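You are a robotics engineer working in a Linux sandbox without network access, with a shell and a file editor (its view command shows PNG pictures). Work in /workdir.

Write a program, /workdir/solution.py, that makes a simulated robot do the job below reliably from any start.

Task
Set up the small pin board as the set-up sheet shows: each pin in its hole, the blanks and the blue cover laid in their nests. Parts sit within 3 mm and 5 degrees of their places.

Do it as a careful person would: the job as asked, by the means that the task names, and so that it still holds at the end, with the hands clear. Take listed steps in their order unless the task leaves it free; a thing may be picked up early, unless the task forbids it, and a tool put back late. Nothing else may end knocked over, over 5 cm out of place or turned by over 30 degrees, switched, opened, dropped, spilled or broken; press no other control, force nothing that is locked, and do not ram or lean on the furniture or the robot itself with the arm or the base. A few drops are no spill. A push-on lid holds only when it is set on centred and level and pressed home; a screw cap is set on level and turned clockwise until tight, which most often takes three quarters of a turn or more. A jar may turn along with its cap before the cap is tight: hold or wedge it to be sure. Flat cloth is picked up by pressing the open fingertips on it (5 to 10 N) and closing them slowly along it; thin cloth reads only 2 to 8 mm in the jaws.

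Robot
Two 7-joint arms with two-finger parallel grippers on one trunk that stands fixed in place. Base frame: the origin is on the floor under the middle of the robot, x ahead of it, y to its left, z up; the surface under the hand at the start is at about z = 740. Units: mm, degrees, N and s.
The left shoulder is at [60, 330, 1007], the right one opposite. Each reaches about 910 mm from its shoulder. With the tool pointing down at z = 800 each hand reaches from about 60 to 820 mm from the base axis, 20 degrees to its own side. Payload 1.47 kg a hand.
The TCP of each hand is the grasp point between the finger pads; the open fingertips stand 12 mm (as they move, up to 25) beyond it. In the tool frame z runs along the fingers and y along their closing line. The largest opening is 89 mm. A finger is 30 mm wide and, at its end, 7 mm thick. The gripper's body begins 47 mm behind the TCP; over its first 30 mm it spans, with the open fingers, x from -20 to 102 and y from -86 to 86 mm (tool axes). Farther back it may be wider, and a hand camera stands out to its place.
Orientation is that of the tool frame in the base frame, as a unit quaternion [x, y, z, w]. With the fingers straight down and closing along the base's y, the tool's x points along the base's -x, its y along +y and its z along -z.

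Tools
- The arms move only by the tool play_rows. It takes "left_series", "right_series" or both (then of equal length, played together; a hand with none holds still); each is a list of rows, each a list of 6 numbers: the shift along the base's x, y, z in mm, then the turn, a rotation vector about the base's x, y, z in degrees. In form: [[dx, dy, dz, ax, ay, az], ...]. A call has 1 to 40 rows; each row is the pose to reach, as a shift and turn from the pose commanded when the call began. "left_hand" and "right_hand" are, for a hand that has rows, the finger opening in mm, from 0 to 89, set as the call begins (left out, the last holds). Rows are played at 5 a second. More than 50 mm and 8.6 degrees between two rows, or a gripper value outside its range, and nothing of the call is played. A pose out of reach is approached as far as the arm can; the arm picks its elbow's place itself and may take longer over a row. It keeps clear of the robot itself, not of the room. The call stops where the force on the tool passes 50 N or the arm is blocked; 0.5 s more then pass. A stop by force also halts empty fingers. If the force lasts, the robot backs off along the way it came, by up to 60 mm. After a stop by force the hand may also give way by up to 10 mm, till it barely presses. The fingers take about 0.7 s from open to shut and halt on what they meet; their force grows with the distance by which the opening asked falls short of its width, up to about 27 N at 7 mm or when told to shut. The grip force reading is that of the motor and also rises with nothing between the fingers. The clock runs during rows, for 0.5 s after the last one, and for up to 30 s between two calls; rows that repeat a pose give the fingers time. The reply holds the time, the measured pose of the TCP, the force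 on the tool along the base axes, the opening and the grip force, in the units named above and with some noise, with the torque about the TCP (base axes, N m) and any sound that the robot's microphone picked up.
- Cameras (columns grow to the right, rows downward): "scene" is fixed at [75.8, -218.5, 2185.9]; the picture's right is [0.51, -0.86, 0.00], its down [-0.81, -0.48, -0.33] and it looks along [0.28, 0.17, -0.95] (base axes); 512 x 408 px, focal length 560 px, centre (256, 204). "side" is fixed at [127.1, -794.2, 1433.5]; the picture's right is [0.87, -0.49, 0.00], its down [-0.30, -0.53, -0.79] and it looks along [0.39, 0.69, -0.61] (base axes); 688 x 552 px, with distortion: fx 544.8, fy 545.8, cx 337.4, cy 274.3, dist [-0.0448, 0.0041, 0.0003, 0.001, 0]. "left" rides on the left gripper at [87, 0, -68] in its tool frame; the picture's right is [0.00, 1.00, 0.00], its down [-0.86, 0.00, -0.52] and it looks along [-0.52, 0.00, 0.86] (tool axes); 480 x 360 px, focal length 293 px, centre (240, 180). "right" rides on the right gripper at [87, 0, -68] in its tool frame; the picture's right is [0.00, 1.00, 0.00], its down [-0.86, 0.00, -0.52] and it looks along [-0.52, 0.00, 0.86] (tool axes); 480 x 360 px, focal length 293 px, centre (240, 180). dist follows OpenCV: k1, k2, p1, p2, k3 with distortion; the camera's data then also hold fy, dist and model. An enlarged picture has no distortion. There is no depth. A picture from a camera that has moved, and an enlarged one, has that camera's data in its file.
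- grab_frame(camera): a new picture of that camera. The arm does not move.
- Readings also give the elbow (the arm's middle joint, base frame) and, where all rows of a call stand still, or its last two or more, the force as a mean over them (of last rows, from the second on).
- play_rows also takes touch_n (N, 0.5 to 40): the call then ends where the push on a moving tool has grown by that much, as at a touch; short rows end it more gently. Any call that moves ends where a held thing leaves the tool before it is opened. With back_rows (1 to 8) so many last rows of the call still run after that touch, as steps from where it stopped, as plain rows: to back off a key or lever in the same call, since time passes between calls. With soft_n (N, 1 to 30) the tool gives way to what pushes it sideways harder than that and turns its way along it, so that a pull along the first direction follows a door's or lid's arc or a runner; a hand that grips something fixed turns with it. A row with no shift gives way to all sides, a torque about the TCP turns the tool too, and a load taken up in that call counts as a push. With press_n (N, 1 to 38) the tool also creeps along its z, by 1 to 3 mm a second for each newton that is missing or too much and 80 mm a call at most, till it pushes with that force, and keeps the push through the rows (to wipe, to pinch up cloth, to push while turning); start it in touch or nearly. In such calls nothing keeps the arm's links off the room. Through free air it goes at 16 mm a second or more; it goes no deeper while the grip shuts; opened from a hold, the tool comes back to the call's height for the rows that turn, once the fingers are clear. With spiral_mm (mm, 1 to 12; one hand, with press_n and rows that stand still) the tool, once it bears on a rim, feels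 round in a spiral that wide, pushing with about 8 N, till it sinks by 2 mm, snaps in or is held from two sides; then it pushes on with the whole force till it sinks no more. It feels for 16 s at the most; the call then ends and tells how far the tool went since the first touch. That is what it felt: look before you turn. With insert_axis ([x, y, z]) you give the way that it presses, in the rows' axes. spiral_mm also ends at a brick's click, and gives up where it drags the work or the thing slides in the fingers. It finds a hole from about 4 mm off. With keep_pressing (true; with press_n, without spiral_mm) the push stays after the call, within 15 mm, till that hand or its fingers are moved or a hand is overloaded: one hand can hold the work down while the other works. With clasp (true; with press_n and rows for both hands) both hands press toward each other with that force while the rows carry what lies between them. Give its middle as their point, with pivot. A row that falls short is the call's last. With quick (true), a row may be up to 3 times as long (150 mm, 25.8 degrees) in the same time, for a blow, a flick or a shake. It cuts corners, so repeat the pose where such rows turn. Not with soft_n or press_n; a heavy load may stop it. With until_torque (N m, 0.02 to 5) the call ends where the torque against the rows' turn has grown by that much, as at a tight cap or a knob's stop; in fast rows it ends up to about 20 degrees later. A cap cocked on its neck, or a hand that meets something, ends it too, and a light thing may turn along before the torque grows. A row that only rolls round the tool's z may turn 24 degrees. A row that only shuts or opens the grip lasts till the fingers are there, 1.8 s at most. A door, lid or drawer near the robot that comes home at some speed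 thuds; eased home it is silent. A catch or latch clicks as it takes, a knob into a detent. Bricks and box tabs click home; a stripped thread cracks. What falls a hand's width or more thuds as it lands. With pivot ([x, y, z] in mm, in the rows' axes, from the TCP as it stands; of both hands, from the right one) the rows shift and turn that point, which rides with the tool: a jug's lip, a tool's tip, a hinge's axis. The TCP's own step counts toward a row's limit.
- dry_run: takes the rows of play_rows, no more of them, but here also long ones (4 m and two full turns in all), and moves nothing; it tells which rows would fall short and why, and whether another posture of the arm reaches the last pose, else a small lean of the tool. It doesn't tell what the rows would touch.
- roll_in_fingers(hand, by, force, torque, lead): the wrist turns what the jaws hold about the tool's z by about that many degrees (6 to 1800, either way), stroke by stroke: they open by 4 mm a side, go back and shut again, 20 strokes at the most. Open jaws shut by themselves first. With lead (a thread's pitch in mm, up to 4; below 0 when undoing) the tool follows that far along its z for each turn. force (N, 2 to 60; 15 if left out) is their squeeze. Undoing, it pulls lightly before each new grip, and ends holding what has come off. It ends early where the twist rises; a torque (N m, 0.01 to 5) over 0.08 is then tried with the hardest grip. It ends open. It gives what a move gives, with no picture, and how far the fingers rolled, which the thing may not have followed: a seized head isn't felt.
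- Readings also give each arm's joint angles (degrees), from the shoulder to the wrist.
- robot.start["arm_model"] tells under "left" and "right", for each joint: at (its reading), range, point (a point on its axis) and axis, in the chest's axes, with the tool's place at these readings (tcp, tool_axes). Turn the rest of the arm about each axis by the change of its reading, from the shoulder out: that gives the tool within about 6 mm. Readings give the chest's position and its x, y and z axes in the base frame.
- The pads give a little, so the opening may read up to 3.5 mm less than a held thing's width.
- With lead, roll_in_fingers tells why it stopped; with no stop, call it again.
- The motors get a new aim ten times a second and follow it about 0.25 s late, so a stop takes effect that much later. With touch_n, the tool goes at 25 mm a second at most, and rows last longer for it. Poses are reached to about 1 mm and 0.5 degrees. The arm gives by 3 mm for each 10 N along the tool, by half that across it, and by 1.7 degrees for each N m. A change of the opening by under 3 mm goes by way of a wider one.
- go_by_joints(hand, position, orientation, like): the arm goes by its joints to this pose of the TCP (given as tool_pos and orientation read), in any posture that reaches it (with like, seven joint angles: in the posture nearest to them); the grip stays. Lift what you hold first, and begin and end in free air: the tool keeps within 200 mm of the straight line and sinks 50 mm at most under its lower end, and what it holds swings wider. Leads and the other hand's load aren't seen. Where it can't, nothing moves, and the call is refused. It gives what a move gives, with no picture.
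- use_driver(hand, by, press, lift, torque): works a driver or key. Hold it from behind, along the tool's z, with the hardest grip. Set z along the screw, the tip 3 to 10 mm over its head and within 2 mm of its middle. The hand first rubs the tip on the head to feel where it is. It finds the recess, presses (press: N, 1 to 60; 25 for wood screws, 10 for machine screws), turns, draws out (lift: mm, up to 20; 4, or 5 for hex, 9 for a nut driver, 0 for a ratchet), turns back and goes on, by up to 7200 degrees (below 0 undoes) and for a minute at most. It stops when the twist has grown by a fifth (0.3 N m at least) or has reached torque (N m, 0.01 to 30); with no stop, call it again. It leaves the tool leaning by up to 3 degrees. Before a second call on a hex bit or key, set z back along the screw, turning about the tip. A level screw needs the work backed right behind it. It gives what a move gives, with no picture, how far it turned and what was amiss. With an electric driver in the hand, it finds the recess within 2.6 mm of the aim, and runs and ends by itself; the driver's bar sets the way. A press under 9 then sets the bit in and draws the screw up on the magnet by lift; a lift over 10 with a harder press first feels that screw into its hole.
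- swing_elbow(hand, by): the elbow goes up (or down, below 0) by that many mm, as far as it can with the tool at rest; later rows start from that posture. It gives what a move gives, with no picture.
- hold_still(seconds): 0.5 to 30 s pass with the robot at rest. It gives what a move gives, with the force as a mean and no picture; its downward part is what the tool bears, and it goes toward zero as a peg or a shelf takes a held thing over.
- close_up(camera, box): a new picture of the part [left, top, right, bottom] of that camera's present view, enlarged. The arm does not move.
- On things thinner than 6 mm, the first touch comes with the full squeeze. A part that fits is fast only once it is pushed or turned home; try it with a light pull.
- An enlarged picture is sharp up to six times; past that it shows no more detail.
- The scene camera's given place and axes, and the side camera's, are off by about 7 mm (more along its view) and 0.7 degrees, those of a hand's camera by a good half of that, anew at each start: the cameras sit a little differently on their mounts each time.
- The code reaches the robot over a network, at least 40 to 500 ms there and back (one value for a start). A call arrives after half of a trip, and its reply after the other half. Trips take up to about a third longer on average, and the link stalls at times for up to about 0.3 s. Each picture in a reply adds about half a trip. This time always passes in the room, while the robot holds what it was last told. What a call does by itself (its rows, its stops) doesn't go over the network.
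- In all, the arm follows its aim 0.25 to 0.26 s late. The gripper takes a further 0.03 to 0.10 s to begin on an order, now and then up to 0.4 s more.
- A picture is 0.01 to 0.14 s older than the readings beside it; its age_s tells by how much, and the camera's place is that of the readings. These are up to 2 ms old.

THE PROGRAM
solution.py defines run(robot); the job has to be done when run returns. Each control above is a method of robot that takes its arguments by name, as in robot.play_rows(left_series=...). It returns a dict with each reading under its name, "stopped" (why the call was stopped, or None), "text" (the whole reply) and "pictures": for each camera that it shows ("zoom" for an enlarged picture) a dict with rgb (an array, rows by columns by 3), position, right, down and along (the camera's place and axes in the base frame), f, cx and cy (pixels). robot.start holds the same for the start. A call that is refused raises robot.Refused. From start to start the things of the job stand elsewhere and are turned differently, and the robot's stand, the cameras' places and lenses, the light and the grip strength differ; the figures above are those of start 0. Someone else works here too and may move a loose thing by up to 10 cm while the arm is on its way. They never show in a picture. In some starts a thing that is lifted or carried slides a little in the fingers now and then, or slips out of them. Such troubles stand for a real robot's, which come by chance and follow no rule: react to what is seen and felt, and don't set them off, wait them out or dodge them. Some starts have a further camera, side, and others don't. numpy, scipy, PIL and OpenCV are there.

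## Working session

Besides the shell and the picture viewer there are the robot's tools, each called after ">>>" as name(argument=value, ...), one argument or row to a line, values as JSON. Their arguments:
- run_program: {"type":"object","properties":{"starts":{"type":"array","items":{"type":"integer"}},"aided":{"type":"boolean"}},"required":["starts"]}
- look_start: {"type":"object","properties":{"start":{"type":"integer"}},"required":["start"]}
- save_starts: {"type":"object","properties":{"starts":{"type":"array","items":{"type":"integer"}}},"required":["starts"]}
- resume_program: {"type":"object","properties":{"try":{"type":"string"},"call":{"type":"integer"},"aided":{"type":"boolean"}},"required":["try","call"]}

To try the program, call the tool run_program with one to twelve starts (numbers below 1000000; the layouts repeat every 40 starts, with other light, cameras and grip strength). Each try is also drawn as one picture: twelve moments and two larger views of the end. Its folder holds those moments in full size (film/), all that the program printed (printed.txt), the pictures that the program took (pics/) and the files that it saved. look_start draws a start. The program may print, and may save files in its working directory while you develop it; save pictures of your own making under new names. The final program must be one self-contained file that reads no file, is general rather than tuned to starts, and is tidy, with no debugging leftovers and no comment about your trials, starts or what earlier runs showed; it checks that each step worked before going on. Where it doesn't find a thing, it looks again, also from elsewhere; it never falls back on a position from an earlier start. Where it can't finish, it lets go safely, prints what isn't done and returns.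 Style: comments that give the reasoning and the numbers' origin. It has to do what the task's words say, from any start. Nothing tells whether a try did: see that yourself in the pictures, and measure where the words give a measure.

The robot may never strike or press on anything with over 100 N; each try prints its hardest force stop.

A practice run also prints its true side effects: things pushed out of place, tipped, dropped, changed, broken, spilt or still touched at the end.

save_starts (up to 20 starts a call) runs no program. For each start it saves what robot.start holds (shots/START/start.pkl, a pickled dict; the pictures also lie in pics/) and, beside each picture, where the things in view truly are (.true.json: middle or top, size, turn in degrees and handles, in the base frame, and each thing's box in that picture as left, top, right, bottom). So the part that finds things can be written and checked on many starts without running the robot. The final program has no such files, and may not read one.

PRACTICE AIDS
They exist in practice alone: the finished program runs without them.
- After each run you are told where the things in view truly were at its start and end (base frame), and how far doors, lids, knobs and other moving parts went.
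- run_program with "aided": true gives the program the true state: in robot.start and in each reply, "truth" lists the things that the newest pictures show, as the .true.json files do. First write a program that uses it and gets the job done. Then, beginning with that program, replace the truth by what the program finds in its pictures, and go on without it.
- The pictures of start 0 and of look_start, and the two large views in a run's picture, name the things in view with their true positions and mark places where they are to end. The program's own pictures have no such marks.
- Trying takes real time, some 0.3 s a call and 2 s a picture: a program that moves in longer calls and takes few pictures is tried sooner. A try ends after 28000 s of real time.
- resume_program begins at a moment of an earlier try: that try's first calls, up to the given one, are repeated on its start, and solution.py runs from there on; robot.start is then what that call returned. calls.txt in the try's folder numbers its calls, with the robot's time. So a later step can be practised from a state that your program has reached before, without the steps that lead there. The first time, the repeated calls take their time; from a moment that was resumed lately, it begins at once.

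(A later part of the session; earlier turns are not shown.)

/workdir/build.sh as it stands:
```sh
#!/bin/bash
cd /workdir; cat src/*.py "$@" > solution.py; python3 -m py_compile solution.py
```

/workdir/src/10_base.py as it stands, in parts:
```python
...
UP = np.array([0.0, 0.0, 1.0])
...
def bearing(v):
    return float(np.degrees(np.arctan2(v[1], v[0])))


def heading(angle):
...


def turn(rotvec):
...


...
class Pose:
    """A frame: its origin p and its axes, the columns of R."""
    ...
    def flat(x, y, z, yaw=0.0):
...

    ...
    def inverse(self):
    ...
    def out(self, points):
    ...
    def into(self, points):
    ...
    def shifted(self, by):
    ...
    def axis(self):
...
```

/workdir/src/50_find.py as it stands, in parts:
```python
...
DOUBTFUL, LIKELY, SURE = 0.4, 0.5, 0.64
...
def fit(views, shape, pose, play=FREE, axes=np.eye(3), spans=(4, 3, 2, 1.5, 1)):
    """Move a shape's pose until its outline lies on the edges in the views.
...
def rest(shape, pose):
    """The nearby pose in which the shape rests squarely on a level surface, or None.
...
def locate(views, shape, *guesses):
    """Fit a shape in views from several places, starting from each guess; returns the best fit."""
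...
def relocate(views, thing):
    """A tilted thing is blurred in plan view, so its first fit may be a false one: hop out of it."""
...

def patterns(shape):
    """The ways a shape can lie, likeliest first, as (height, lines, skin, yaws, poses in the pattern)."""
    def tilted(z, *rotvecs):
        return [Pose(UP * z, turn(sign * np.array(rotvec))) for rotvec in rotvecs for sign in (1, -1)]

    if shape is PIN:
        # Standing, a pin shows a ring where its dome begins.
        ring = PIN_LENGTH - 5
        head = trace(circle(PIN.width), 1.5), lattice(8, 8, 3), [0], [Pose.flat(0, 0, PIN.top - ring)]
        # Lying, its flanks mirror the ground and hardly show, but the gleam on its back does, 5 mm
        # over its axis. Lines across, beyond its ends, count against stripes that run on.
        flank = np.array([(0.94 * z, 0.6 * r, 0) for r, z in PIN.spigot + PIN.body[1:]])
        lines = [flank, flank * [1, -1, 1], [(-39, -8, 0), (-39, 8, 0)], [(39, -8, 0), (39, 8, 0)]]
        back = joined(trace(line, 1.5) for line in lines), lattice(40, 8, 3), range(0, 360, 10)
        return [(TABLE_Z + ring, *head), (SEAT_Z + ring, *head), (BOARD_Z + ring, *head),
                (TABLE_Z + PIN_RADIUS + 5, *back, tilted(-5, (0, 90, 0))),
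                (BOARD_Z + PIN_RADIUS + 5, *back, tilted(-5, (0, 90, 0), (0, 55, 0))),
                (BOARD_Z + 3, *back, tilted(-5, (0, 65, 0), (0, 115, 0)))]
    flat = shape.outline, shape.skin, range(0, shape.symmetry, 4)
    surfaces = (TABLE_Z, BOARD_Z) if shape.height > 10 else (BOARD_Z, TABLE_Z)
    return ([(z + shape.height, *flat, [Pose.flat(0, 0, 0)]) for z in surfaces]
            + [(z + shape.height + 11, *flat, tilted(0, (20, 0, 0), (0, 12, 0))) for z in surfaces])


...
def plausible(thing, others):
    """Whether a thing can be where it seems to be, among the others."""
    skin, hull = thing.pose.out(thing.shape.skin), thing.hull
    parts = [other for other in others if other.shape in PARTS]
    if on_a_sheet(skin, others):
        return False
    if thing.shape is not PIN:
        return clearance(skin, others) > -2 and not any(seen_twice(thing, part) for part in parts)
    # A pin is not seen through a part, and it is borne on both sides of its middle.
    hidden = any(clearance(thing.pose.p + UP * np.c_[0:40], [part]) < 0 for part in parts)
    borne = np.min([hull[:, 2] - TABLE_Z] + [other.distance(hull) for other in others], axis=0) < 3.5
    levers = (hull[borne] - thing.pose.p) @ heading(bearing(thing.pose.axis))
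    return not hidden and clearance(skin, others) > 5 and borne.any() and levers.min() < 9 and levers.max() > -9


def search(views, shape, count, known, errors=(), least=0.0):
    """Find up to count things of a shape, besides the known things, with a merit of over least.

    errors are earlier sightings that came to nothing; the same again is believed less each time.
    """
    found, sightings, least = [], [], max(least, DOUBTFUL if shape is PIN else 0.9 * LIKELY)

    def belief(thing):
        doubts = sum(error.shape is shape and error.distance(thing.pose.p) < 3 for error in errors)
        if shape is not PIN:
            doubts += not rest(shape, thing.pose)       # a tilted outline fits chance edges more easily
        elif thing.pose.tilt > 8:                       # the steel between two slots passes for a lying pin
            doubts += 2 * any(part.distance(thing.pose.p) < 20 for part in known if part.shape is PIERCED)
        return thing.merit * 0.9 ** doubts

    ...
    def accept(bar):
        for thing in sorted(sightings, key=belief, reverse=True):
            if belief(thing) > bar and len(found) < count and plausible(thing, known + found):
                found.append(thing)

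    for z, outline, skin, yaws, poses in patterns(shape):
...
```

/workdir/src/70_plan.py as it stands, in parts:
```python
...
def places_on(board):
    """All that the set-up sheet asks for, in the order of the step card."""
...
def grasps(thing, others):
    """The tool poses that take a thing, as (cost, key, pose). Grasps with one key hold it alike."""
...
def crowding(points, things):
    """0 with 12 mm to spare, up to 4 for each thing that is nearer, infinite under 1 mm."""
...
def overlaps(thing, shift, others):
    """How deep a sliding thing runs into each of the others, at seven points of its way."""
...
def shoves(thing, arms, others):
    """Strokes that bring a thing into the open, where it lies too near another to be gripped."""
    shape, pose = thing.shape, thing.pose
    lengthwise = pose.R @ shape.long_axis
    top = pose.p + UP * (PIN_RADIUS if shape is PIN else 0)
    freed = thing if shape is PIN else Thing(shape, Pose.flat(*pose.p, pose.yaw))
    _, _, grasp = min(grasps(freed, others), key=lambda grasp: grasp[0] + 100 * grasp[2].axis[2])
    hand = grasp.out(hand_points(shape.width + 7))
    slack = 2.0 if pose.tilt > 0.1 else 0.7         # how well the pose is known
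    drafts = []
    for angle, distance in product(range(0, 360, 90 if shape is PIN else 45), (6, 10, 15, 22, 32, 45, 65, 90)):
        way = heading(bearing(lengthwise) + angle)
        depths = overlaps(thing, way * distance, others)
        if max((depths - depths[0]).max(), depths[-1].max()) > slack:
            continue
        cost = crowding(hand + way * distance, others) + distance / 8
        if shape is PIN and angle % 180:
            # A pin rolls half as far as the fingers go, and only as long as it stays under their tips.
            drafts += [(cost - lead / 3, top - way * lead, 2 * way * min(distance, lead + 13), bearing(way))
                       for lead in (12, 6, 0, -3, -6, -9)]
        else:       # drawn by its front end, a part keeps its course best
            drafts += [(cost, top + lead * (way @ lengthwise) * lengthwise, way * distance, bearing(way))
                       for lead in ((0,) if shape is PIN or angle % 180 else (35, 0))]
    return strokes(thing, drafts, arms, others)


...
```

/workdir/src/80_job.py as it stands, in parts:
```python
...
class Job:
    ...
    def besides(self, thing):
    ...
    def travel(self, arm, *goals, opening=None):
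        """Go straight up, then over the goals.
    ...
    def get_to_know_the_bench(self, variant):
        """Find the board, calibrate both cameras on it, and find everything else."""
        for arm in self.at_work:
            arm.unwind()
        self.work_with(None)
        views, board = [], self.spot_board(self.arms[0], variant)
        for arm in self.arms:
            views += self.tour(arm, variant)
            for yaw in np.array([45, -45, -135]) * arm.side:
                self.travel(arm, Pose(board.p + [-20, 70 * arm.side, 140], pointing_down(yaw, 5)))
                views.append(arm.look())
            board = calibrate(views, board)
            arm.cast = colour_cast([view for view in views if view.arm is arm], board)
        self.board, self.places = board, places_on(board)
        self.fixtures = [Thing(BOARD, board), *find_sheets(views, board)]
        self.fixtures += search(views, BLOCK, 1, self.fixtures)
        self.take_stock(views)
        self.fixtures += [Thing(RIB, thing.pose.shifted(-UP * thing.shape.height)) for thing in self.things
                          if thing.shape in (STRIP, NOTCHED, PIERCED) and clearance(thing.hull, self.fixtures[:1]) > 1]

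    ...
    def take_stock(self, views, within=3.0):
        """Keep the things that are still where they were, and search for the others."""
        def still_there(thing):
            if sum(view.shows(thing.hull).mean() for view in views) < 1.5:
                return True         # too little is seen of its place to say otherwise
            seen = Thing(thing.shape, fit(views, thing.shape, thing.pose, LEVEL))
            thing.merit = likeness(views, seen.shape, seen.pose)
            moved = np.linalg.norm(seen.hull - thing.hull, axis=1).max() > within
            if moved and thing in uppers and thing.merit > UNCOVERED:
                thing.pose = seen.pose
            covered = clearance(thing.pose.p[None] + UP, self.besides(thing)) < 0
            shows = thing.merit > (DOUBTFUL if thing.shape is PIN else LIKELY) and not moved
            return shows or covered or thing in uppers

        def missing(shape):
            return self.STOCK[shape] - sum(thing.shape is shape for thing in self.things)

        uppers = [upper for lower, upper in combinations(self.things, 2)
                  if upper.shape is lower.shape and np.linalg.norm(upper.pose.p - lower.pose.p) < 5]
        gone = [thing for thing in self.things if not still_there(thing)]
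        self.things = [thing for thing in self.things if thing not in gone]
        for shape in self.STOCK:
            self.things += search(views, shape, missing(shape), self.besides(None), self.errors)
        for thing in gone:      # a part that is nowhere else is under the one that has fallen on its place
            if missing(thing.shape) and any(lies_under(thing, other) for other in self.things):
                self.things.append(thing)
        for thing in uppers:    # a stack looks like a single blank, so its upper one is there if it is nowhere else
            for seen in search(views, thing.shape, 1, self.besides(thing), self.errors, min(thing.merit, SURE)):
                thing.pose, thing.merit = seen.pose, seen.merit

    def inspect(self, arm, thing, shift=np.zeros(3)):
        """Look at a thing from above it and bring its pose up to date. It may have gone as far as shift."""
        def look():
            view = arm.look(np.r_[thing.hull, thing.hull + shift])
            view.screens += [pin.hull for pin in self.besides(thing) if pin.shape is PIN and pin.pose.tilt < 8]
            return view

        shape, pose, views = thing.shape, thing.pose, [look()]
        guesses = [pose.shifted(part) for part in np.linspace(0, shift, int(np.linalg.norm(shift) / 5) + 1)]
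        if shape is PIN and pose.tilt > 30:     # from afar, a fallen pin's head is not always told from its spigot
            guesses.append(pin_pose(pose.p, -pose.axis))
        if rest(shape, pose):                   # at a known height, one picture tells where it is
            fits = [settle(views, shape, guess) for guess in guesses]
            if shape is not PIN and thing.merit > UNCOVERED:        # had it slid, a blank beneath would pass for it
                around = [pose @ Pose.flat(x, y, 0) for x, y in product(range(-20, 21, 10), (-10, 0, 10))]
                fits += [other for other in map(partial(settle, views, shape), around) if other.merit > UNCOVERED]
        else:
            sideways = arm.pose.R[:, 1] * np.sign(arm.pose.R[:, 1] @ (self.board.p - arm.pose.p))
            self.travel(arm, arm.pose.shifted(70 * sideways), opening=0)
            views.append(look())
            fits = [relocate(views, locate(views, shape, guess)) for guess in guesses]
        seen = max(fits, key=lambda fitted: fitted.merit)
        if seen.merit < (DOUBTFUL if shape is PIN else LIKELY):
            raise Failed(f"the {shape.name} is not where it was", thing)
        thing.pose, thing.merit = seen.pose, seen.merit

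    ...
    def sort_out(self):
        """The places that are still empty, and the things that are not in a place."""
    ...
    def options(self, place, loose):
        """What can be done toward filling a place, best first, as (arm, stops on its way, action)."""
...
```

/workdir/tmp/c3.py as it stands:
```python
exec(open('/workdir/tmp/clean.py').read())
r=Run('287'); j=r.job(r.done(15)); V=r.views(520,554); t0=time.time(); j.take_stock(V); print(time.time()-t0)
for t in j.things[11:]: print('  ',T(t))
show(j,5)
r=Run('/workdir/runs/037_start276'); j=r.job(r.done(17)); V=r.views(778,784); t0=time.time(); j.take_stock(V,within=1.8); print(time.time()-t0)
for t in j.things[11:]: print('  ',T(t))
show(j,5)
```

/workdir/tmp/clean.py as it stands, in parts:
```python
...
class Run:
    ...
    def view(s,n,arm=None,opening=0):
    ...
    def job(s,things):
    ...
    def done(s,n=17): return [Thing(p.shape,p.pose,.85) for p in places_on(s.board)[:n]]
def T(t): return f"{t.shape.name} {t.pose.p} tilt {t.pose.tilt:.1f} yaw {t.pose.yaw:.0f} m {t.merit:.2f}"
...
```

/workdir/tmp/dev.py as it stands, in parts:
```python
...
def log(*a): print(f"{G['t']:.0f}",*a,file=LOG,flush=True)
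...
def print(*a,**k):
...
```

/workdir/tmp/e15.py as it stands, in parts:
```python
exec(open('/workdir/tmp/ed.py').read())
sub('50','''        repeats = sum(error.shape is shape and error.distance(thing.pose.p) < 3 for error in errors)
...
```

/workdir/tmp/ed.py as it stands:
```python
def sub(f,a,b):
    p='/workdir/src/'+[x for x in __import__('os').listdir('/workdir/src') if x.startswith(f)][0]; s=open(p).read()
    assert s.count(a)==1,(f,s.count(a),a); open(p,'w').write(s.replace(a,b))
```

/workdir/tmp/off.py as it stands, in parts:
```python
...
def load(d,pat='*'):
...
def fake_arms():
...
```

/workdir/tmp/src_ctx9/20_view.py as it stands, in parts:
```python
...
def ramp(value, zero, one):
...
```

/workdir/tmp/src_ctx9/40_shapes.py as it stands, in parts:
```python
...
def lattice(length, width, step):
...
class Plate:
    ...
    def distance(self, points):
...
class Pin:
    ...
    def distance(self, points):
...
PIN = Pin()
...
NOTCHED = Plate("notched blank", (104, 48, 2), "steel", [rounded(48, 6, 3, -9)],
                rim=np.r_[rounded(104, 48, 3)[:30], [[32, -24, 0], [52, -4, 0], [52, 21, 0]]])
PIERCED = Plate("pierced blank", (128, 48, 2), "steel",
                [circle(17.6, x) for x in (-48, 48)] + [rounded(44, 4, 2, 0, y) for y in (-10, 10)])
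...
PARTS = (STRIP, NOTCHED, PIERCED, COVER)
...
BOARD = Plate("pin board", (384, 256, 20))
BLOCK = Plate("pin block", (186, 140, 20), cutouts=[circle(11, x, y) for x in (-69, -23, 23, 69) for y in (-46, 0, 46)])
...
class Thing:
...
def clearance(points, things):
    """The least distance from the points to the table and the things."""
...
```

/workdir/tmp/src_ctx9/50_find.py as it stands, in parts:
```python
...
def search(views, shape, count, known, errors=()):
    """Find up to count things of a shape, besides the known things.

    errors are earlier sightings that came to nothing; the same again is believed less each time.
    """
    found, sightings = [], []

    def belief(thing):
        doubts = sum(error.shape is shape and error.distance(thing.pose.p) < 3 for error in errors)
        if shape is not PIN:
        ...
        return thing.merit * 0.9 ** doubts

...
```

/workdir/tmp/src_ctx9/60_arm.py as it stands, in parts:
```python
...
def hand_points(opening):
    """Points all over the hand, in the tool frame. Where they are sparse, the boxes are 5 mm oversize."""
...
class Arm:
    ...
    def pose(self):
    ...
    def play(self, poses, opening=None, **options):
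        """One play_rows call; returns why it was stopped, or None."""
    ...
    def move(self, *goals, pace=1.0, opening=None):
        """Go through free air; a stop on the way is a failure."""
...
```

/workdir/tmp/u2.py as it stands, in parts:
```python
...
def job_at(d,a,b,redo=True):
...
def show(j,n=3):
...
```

View /workdir/tmp/a.png

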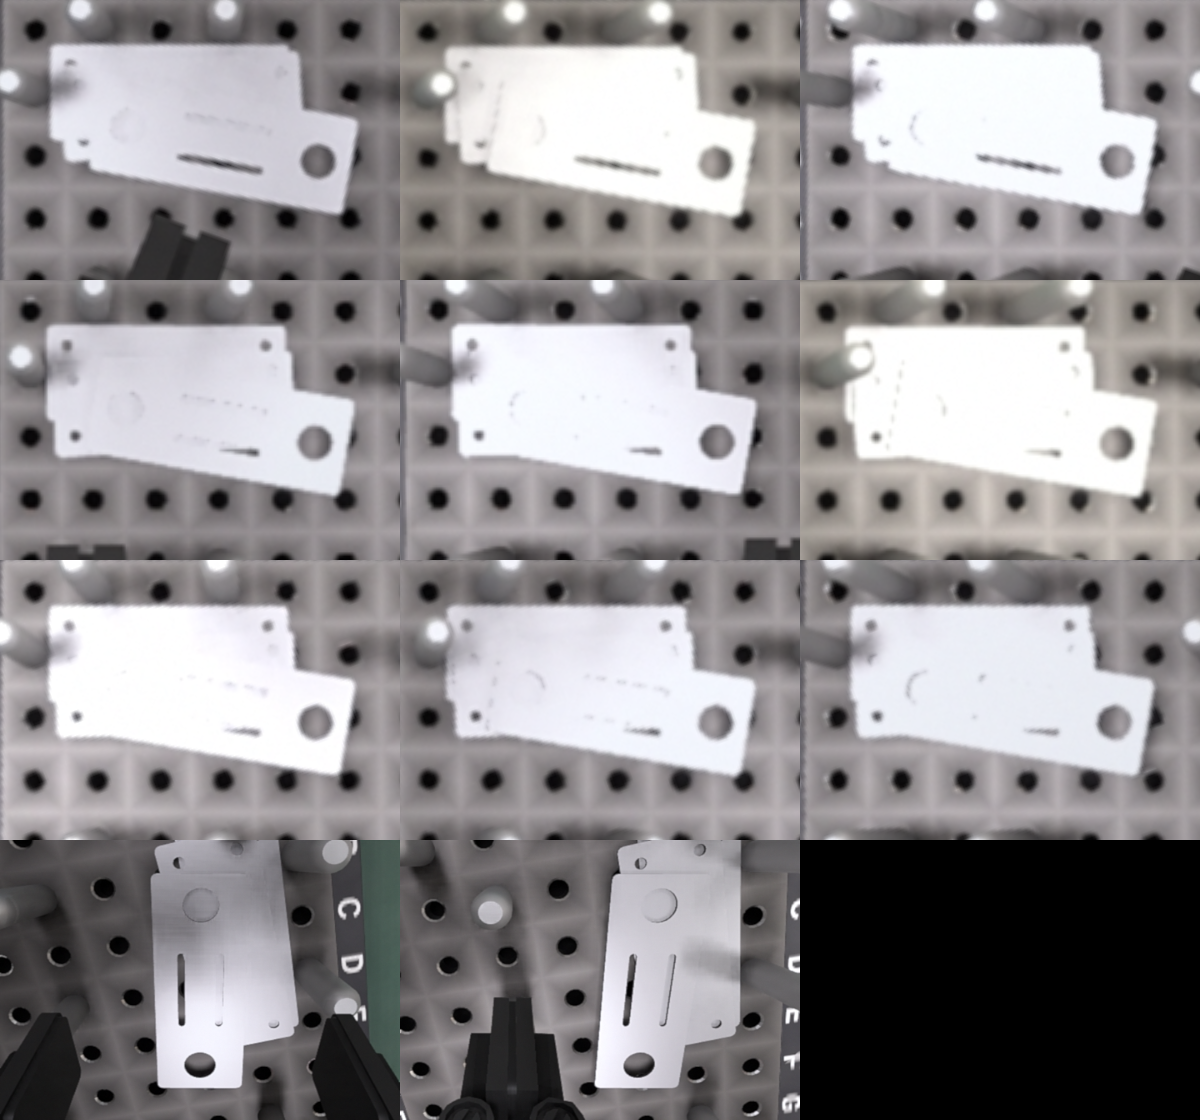

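```bash
cd /workdir && python3 - <<'E'
exec(open('/workdir/tmp/ed.py').read())
sub('50','''def patterns(shape):''','''def across_others(views, thing, others):
    """A part that would run into another if it lay flat, lies across it: then its tilt is fitted, too."""
    parts = [other for other in others if other.shape in PARTS]
    if thing.shape in PARTS and any(np.mean(part.distance(thing.hull) < 0.5) > 0.05 for part in parts):
        return Thing(thing.shape, fit(views, thing.shape, thing.pose), thing.merit)
    return thing


def patterns(shape):''')
sub('50','''                found.append(thing)
''','''                found.append(across_others(views, thing, known + found))
''')
sub('50','''    if thing.shape is not PIN:
        return clearance(skin, others) > -2 and not''','''    if thing.shape is not PIN:
        solid = [other for other in others if not (thing.shape is PIERCED and other.shape is PIN)]
        return clearance(skin, solid) > -2 and not''')
sub('50','''def search(views, shape, count, known, errors=(), least=0.0):
    """Find up to count things of a shape, besides the known things, with a merit of over least.
''','''def search(views, shape, count, known, errors=(), least=DOUBTFUL):
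    """Find up to count things of a shape, besides the known things, with a merit of over least.
''')
sub('50','''    found, sightings, least = [], [], max(least, DOUBTFUL if shape is PIN else 0.9 * LIKELY)
''','''    found, sightings = [], []
''')
sub('80','''search(views, BLOCK, 1, self.fixtures)''','''search(views, BLOCK, 1, self.fixtures, least=0.9 * LIKELY)''')
sub('80','''        uppers = [upper''','''        def look_for(shape, least):
            self.things += search(views, shape, missing(shape), self.besides(None), self.errors, least)

        uppers = [upper''')
sub('80','''        for shape in self.STOCK:
            self.things += search(views, shape, missing(shape), self.besides(None), self.errors)
''','''        for shape in self.STOCK:
            look_for(shape, DOUBTFUL if shape is PIN else 0.9 * LIKELY)
''')
sub('80','''            for seen in search(views, thing.shape, 1, self.besides(thing), self.errors, min(thing.merit, SURE)):
                thing.pose, thing.merit = seen.pose, seen.merit
''','''            least = np.clip(thing.merit, LIKELY, SURE)
            for seen in search(views, thing.shape, 1, self.besides(thing), self.errors, least):
                thing.pose, thing.merit = seen.pose, seen.merit
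        for shape in PARTS:     # from afar, steel on steel hardly shows: even a faint sighting is worth a close look
            look_for(shape, 0.9 * DOUBTFUL)
''')
sub('80','''        if rest(shape, pose):                   # at a known height, one picture tells where it is
''','''        if rest(shape, pose) and (shape is PIN or pose.tilt < 0.1):     # at a known height, one picture will do
''')
sub('80','''            fits = [relocate(views, locate(views, shape, guess)) for guess in guesses]
''','''            fits = [across_others(views, relocate(views, locate(views, shape, guess)), self.besides(thing))
                    for guess in guesses]
''')
E
cat > tmp/c6.py <<'E'
exec(open('/workdir/tmp/u2.py').read().split("if __name__")[0]); T=lambda t:f"{t.shape.name} {t.pose.p} tilt {t.pose.tilt:.1f} yaw {t.pose.yaw:.0f} m {t.merit:.2f}"
for a,b,drop in ((49,64,NOTCHED),(129,144,None),(145,160,None),(161,176,None)):
    j,V=job_at('runs/039_start276',a,b,False)
    if drop: j.things.remove([t for t in j.sort_out()[1] if t.shape is drop][0])
    t0=time.time(); j.take_stock(V); print(a,round(time.time()-t0))
    for t in j.things:
        if t.shape is not PIN and abs(t.pose.p[1]+120)<100 or t.merit<.6: print('  ',T(t))
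    show(j,2)
E
sed -i 's/show(j,5)/show(j,2)/' tmp/c3.py; cat >> tmp/c3.py <<'E'
r=Run('228'); j=r.job(r.done(17)); V=[r.view(n) for n in r.ns[-4:]]; j.take_stock(V,within=1.8); print(T(j.things[-1]),j.places[15].pose.p); show(j)
E
export OMP_NUM_THREADS=1; python3 tmp/c6.py > tmp/c6.out 2>&1 & python3 tmp/c3.py | grep -v "notched\|cover"; wait; cat tmp/c6.out
```

```text
57.27210998535156
   strip blank [489.75  41.48 762.  ] tilt 0.0 yaw -90 m 0.55
   strip blank [489.75  41.48 764.  ] tilt 0.0 yaw -90 m 0.57
   pierced blank [463.21  16.58 764.98] tilt 5.0 yaw 79 m 0.78
   pierced blank | transfer pierced blank [463.21  16.58 764.98] 0.78 right ('pierced blank', np.float64(8.760874309433312))
   pierced blank | transfer pierced blank [463.21  16.58 764.98] 0.78 left ('pierced blank', np.float64(8.879378642573215))
   for pierced blank time 1.1
33.48286294937134
   strip blank [ 639.09 -108.76  762.  ] tilt 0.0 yaw -90 m 0.58
   strip blank [ 609.23 -113.23  763.8 ] tilt 3.6 yaw 85 m 0.73
   pierced blank [ 511.36 -280.96  762.  ] tilt 0.0 yaw -90 m 0.72
   second strip blank | shove strip blank [ 609.23 -113.23  763.8 ] 0.73 right (array([ 609.23, -113.23,  788.6 ]), array([31.26,  5.35,  0.  ]))
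   second strip blank | shove strip blank [ 609.23 -113.23  763.8 ] 0.73 left (array([ 609.23, -113.23,  788.6 ]), array([31.26,  5.35,  0.  ]))
   for second strip blank time 0.0
pierced blank [ 361.96 -228.33  762.  ] tilt 0.0 yaw 90 m 0.74 [ 360.9  -229.19  762.  ]
   all done
49 30
   pin [ 542.66 -136.19  777.5 ] tilt 0.0 yaw 0 m 0.59
   pin [671.41 -71.84 777.5 ] tilt 0.0 yaw -0 m 0.49
   pin [543.29 -72.15 777.5 ] tilt 0.0 yaw -0 m 0.55
   pin [ 639.16 -231.96  777.5 ] tilt 0.0 yaw -0 m 0.55
   pin [ 511.13 -327.64  777.5 ] tilt 0.0 yaw -0 m 0.54
   pin [ 671.   -263.67  777.5 ] tilt 0.0 yaw -0 m 0.54
   pin [ 511.12 -232.46  777.5 ] tilt 0.0 yaw 0 m 0.55
   pin [511.17 -40.66 777.5 ] tilt 0.0 yaw -0 m 0.57
   pin [ 671.27 -327.54  777.5 ] tilt 0.0 yaw 0 m 0.52
   pin [ 670.91 -136.31  777.5 ] tilt 0.0 yaw 0 m 0.52
   pin [639.32 -39.85 777.5 ] tilt 0.0 yaw 0 m 0.53
   strip blank [ 638.95 -108.03  762.  ] tilt 0.0 yaw -90 m 0.62
   strip blank [ 638.6  -109.61  764.  ] tilt 0.0 yaw -90 m 0.65
   notched blank [ 602.55 -127.25  764.31] tilt 4.3 yaw -68 m 0.70
   time 1.4
129 92
   pin [ 542.66 -136.19  777.5 ] tilt 0.0 yaw 0 m 0.53
   pin [671.41 -71.84 777.5 ] tilt 0.0 yaw -0 m 0.50
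   pin [543.29 -72.15 777.5 ] tilt 0.0 yaw -0 m 0.55
   pin [ 639.16 -231.96  777.5 ] tilt 0.0 yaw -0 m 0.57
   pin [ 511.13 -327.64  777.5 ] tilt 0.0 yaw -0 m 0.58
   pin [ 671.   -263.67  777.5 ] tilt 0.0 yaw -0 m 0.51
   pin [ 511.12 -232.46  777.5 ] tilt 0.0 yaw 0 m 0.59
   pin [511.17 -40.66 777.5 ] tilt 0.0 yaw -0 m 0.54
   pin [ 671.27 -327.54  777.5 ] tilt 0.0 yaw 0 m 0.51
   pin [ 670.91 -136.31  777.5 ] tilt 0.0 yaw 0 m 0.48
   pin [639.32 -39.85 777.5 ] tilt 0.0 yaw 0 m 0.53
   strip blank [ 638.95 -108.03  762.  ] tilt 0.0 yaw -90 m 0.49
   strip blank [ 638.6  -109.61  764.  ] tilt 0.0 yaw -90 m 0.48
   pierced blank [ 612.03 -135.59  764.09] tilt 1.9 yaw 80 m 0.44
   pierced blank | transfer pierced blank [ 612.03 -135.59  764.09] 0.44 right ('pierced blank', np.float64(10.729295941298533))
   pierced blank | transfer pierced blank [ 612.03 -135.59  764.09] 0.44 right ('pierced blank', np.float64(11.009401080912594))
   time 1.0
145 90
   pin [ 542.66 -136.19  777.5 ] tilt 0.0 yaw 0 m 0.60
   pin [671.41 -71.84 777.5 ] tilt 0.0 yaw -0 m 0.48
   pin [543.29 -72.15 777.5 ] tilt 0.0 yaw -0 m 0.53
   pin [ 639.16 -231.96  777.5 ] tilt 0.0 yaw -0 m 0.52
   pin [ 511.13 -327.64  777.5 ] tilt 0.0 yaw -0 m 0.57
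   pin [ 671.   -263.67  777.5 ] tilt 0.0 yaw -0 m 0.47
   pin [ 511.12 -232.46  777.5 ] tilt 0.0 yaw 0 m 0.54
   pin [511.17 -40.66 777.5 ] tilt 0.0 yaw -0 m 0.59
   pin [ 671.27 -327.54  777.5 ] tilt 0.0 yaw 0 m 0.49
   pin [ 670.91 -136.31  777.5 ] tilt 0.0 yaw 0 m 0.47
   pin [639.32 -39.85 777.5 ] tilt 0.0 yaw 0 m 0.54
   strip blank [ 638.95 -108.03  762.  ] tilt 0.0 yaw -90 m 0.51
   strip blank [ 638.6  -109.61  764.  ] tilt 0.0 yaw -90 m 0.50
   pierced blank [ 611.82 -135.48  763.76] tilt 1.8 yaw 80 m 0.44
   pierced blank | transfer pierced blank [ 611.82 -135.48  763.76] 0.44 right ('pierced blank', np.float64(11.698754302077448))
   pierced blank | transfer pierced blank [ 611.82 -135.48  763.76] 0.44 right ('pierced blank', np.float64(11.946488594744764))
   time 0.7
161 80
   pin [ 542.66 -136.19  777.5 ] tilt 0.0 yaw 0 m 0.58
   pin [671.41 -71.84 777.5 ] tilt 0.0 yaw -0 m 0.47
   pin [543.29 -72.15 777.5 ] tilt 0.0 yaw -0 m 0.53
   pin [ 639.16 -231.96  777.5 ] tilt 0.0 yaw -0 m 0.56
   pin [ 511.13 -327.64  777.5 ] tilt 0.0 yaw -0 m 0.54
   pin [ 671.   -263.67  777.5 ] tilt 0.0 yaw -0 m 0.54
   pin [ 511.12 -232.46  777.5 ] tilt 0.0 yaw 0 m 0.56
   pin [511.17 -40.66 777.5 ] tilt 0.0 yaw -0 m 0.56
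   pin [ 671.27 -327.54  777.5 ] tilt 0.0 yaw 0 m 0.53
   pin [ 670.91 -136.31  777.5 ] tilt 0.0 yaw 0 m 0.52
   pin [639.32 -39.85 777.5 ] tilt 0.0 yaw 0 m 0.52
   strip blank [ 638.95 -108.03  762.  ] tilt 0.0 yaw -90 m 0.49
   strip blank [ 638.6  -109.61  764.  ] tilt 0.0 yaw -90 m 0.47
   pierced blank [ 611.52 -135.72  763.05] tilt 2.0 yaw 80 m 0.44
   pierced blank | transfer pierced blank [ 611.52 -135.72  763.05] 0.44 right ('pierced blank', np.float64(16.024891733571394))
   pierced blank | transfer pierced blank [ 611.52 -135.72  763.05] 0.44 right ('pierced blank', np.float64(16.25099262196034))
   time 0.7
```

```bash
cd /workdir && cat > tmp/c7.py <<'E'
exec(open('/workdir/tmp/u2.py').read().split("if __name__")[0])
from scipy.optimize import linprog
# a blank lying across the stacks at random: is there any option?
rng=np.random.default_rng(1); b=Pose.flat(525,-150,760,-90); P=places_on(b)
def bed(shape,x,y,yaw,others):
    spots=lattice(shape.length,shape.width,3); pts=Pose.flat(x,y,0,yaw).out(spots); g=np.full(len(pts),740.)
    for o in others:
        if o.shape is not PIN: g=np.where(o.distance(pts+UP*(o.pose.p[2]-1))<0,np.maximum(g,o.pose.p[2]),g)
    z,dx,dy=linprog([1,0,0],-np.c_[np.ones(len(g)),spots[:,:2]],-g,bounds=(None,None)).x
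    return Thing(shape,Pose(np.array([x,y,z+shape.height]),turn(UP*yaw)@turn(np.degrees([dy,-dx,0]))),.8)
n=0; res=[]
while n<int(sys.argv[1]):
    k=rng.choice([12,14,15,15,16]); j=Job.__new__(Job); j.arms=fake_arms()[::-1]; j.errors=[]; j.board=b; j.places=P; j.fixtures=[Thing(BOARD,b)]
    j.things=[Thing(p.shape,p.pose,.6) for p in P[:k]]
    x=rng.uniform(*{12:(-110,150),14:(60,150),15:(-150,100),16:(-150,-60)}[k]); y=rng.uniform(-5,55); yaw=rng.normal(0,12); q=b.out([x,y,0])
    t=bed(P[k].shape,q[0],q[1],-90+yaw,j.besides(None))
    if min(o.distance(t.pose.out(lattice(t.shape.length,t.shape.width,4))).min() for o in j.things[:11])<0: continue
    if t.pose.tilt>.1 or t.pose.p[2]>761+t.shape.height: t.pose=Pose(t.pose.p+UP*rng.normal(0,.4),turn(rng.normal(0,.4,3))@t.pose.R)
    j.things.append(t); n+=1; e,l=j.sort_out(); o=next(j.options(e[0],l),None)
    res.append(o[2].func.__name__ if o else 'NONE')
    if not o or len(sys.argv)>2: print(t.shape.name,np.round([x,y,yaw,t.pose.p[2],t.pose.tilt],1),res[-1],o[2].args[3] if res[-1]=='shove' else '')
print({r:res.count(r) for r in set(res)})
E
python3 tmp/c7.py 50
```

```text
{'shove': 14, 'transfer': 36}
```

```bash
cd /workdir && export OMP_NUM_THREADS=1; sed 's/rng.normal(0,12)/rng.normal(0,25)/; s/default_rng(1)/default_rng(2)/' tmp/c7.py > tmp/c7b.py; python3 tmp/c7b.py 90 > tmp/c7.out & cat > tmp/c8.py <<'E'
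exec(open('/workdir/tmp/u2.py').read().split("if __name__")[0])
j,V=job_at('runs/039_start276',49,64,False); thing=[t for t in j.sort_out()[1] if t.shape is NOTCHED][0]; thing.pose=fit(V,NOTCHED,thing.pose); others=j.besides(thing)
shape,pose=thing.shape,thing.pose; lengthwise=pose.R@shape.long_axis
freed=Thing(shape,Pose.flat(*pose.p,pose.yaw)); _,_,grasp=min(grasps(freed,others),key=lambda g:g[0]+100*g[2].axis[2]); hand=grasp.out(hand_points(shape.width+7))
for angle in range(0,360,45):
    out=[]
    for distance in (6,10,15,22,32,45,65,90):
        way=heading(bearing(lengthwise)+angle); depths=overlaps(thing,way*distance,others)
        out.append(f"{(depths-depths[0]).max():.1f}/{depths[-1].max():.1f}/{crowding(hand+way*distance,others):.0f}")
    print(angle,way[:2],*out)
show(j)
E
python3 tmp/c8.py; wait; cat tmp/c7.out
```

```text
0 [ 0.37 -0.93] 0.1/0.1/inf 0.1/0.1/inf 0.2/0.2/inf 0.4/0.4/inf 0.7/0.7/inf 0.9/0.9/inf 3.6/3.6/6 6.5/0.9/2
45 [ 0.92 -0.4 ] 0.2/0.2/inf 0.4/0.4/inf 0.7/0.7/inf 0.9/0.9/inf 0.9/0.9/inf 3.5/3.5/inf 5.6/1.0/inf 3.5/1.0/inf
90 [0.93 0.37] 0.2/0.2/inf 0.4/0.4/inf 0.7/0.7/inf 0.9/0.9/inf 3.7/3.7/inf 6.5/0.9/inf 4.2/3.3/inf 6.1/1.0/inf
135 [0.4  0.92] 0.1/0.1/inf 0.1/0.1/inf 0.2/0.2/inf 0.4/0.4/inf 0.4/0.3/inf 0.8/0.8/inf 4.4/4.4/inf 5.9/4.6/6
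180 [-0.37  0.93] 0.0/0.0/inf 0.0/0.0/inf 0.0/0.0/inf 0.0/0.0/inf 0.0/0.0/inf 0.0/0.0/inf 0.0/0.0/inf 0.0/0.0/inf
225 [-0.92  0.4 ] 0.0/0.0/inf 0.0/0.0/inf 0.0/0.0/inf 2.4/2.4/inf 3.5/3.5/inf 4.2/4.2/inf 4.0/0.5/2 5.6/5.6/inf
270 [-0.93 -0.37] 0.0/0.0/inf 0.0/0.0/inf 0.0/0.0/inf 0.0/0.0/inf 3.2/3.2/inf 3.2/0.0/3 3.2/0.0/1 2.9/0.9/inf
315 [-0.4  -0.92] 0.0/0.0/inf 0.0/0.0/inf 0.0/0.0/inf 0.0/0.0/inf 0.0/0.0/inf 2.3/2.3/inf 3.0/0.3/2 2.4/0.0/inf
   time 1.6
blue cover [-136.7    7.6  -16.9  778.     0. ] NONE 
pierced blank [-144.5   14.3  -12.   762.     0. ] NONE 
{'transfer': 53, 'NONE': 2, 'shove': 35}
```

```bash
cd /workdir && python3 - <<'E'
exec(open('/workdir/tmp/ed.py').read())
sub('70','''    drafts = []
    for angle, distance in product(''','''
    def hemmed_in(shift):
        gaps = [other.distance(thing.hull + shift) for other in others if other.shape is not BOARD]
        return ramp(np.min(gaps, axis=0), 40, 0).mean()

    drafts = []
    for angle, distance in product(''')
sub('70','''        if shape is PIN and angle % 180:
''','''        if cost == np.inf and shape is not PIN and hemmed_in(way * distance) < hemmed_in(0) - 0.03:
            cost = 40 + 100 * hemmed_in(way * distance)     # as a last resort, win room for a further stroke
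        if shape is PIN and angle % 180:
''')
s=open('/workdir/tmp/c7.py').read()
open('/workdir/tmp/c9.py','w').write(s[:s.index('n=0;')]+'''
for k,x,y,yaw in ((13,-72.7,27.5,22),(16,-136.7,7.6,-16.9),(15,-144.5,14.3,-12)):
    j=Job.__new__(Job); j.arms=fake_arms()[::-1]; j.errors=[]; j.board=b; j.places=P; j.fixtures=[Thing(BOARD,b)]
    j.things=[Thing(p.shape,p.pose,.6) for p in P[:k]]; q=b.out([x,y,0])
    for i in range(5):
        t=bed(P[k].shape,q[0],q[1],-90+yaw,j.besides(None)); j.things.append(t); e,l=j.sort_out(); o=next(j.options(e[0],l),None); j.things.pop()
        print(t.shape.name,b.into(q)[:2],o and o[2].func.__name__)
        if not o or o[2].func.__name__!='shove': break
        q=q+o[2].args[3]
''')
E
python3 tmp/c9.py
```

```text
notched blank [-72.7  27.5] shove
notched blank [-74.94  33.07] shove
notched blank [-80.51  30.82] transfer
blue cover [-136.7    7.6] shove
blue cover [-179.76   20.68] shove
blue cover [-182.66   11.11] None
pierced blank [-144.5   14.3] shove
pierced blank [-175.8    20.95] shove
pierced blank [-202.66    3.56] transfer
```

```bash
cd /workdir && cat > tmp/stress2.py <<'E'

# practice only: lose a second blank right over its stack, and let one later part fall beside the strips
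_sd=Job.set_down; ST={}
def _dropping(self,way):
    if not ST:
        rng=np.random.default_rng(int(abs(self.robot.start['left_tool_pos'][0])*10)); ST['rng']=rng
        ST['low']=rng.choice(['second strip blank','second notched blank']); ST['high']=rng.choice(['pierced blank','pierced blank','blue cover','second strip blank'])
    rng=ST['rng']; arm=way.arm
    def lose(opening):
        load,arm.load=arm.load,None; log('INDUCED'); arm.play([arm.pose]*3,load.shape.width+3.5); arm.load=None
        if opening: arm.play([arm.pose.shifted(UP*4)]*2)
        arm.load=load; arm.play([arm.pose]*3,opening)
    if way.place.name==ST['high']:
        ST['high']=None
        goal=Pose(self.board.out([rng.uniform(-85,-30),rng.uniform(25,48),68+arm.load.shape.height]),turn(UP*rng.normal(0,7))@way.goal.R)@arm.load.pose.inverse()
        self.travel(arm,goal); lose(0)
    _sd(self,way)
    if way.place.name==ST['low']:
        ST['low']=None; arm.move(arm.pose.shifted(self.board.R@[rng.uniform(0,3),-rng.uniform(5,25),1.5])); lose(20)
Job.set_down=_dropping; Job.MOST_SETBACKS=5
E
./build.sh tmp/dev.py tmp/stress2.py
```

```text
(no output)
```

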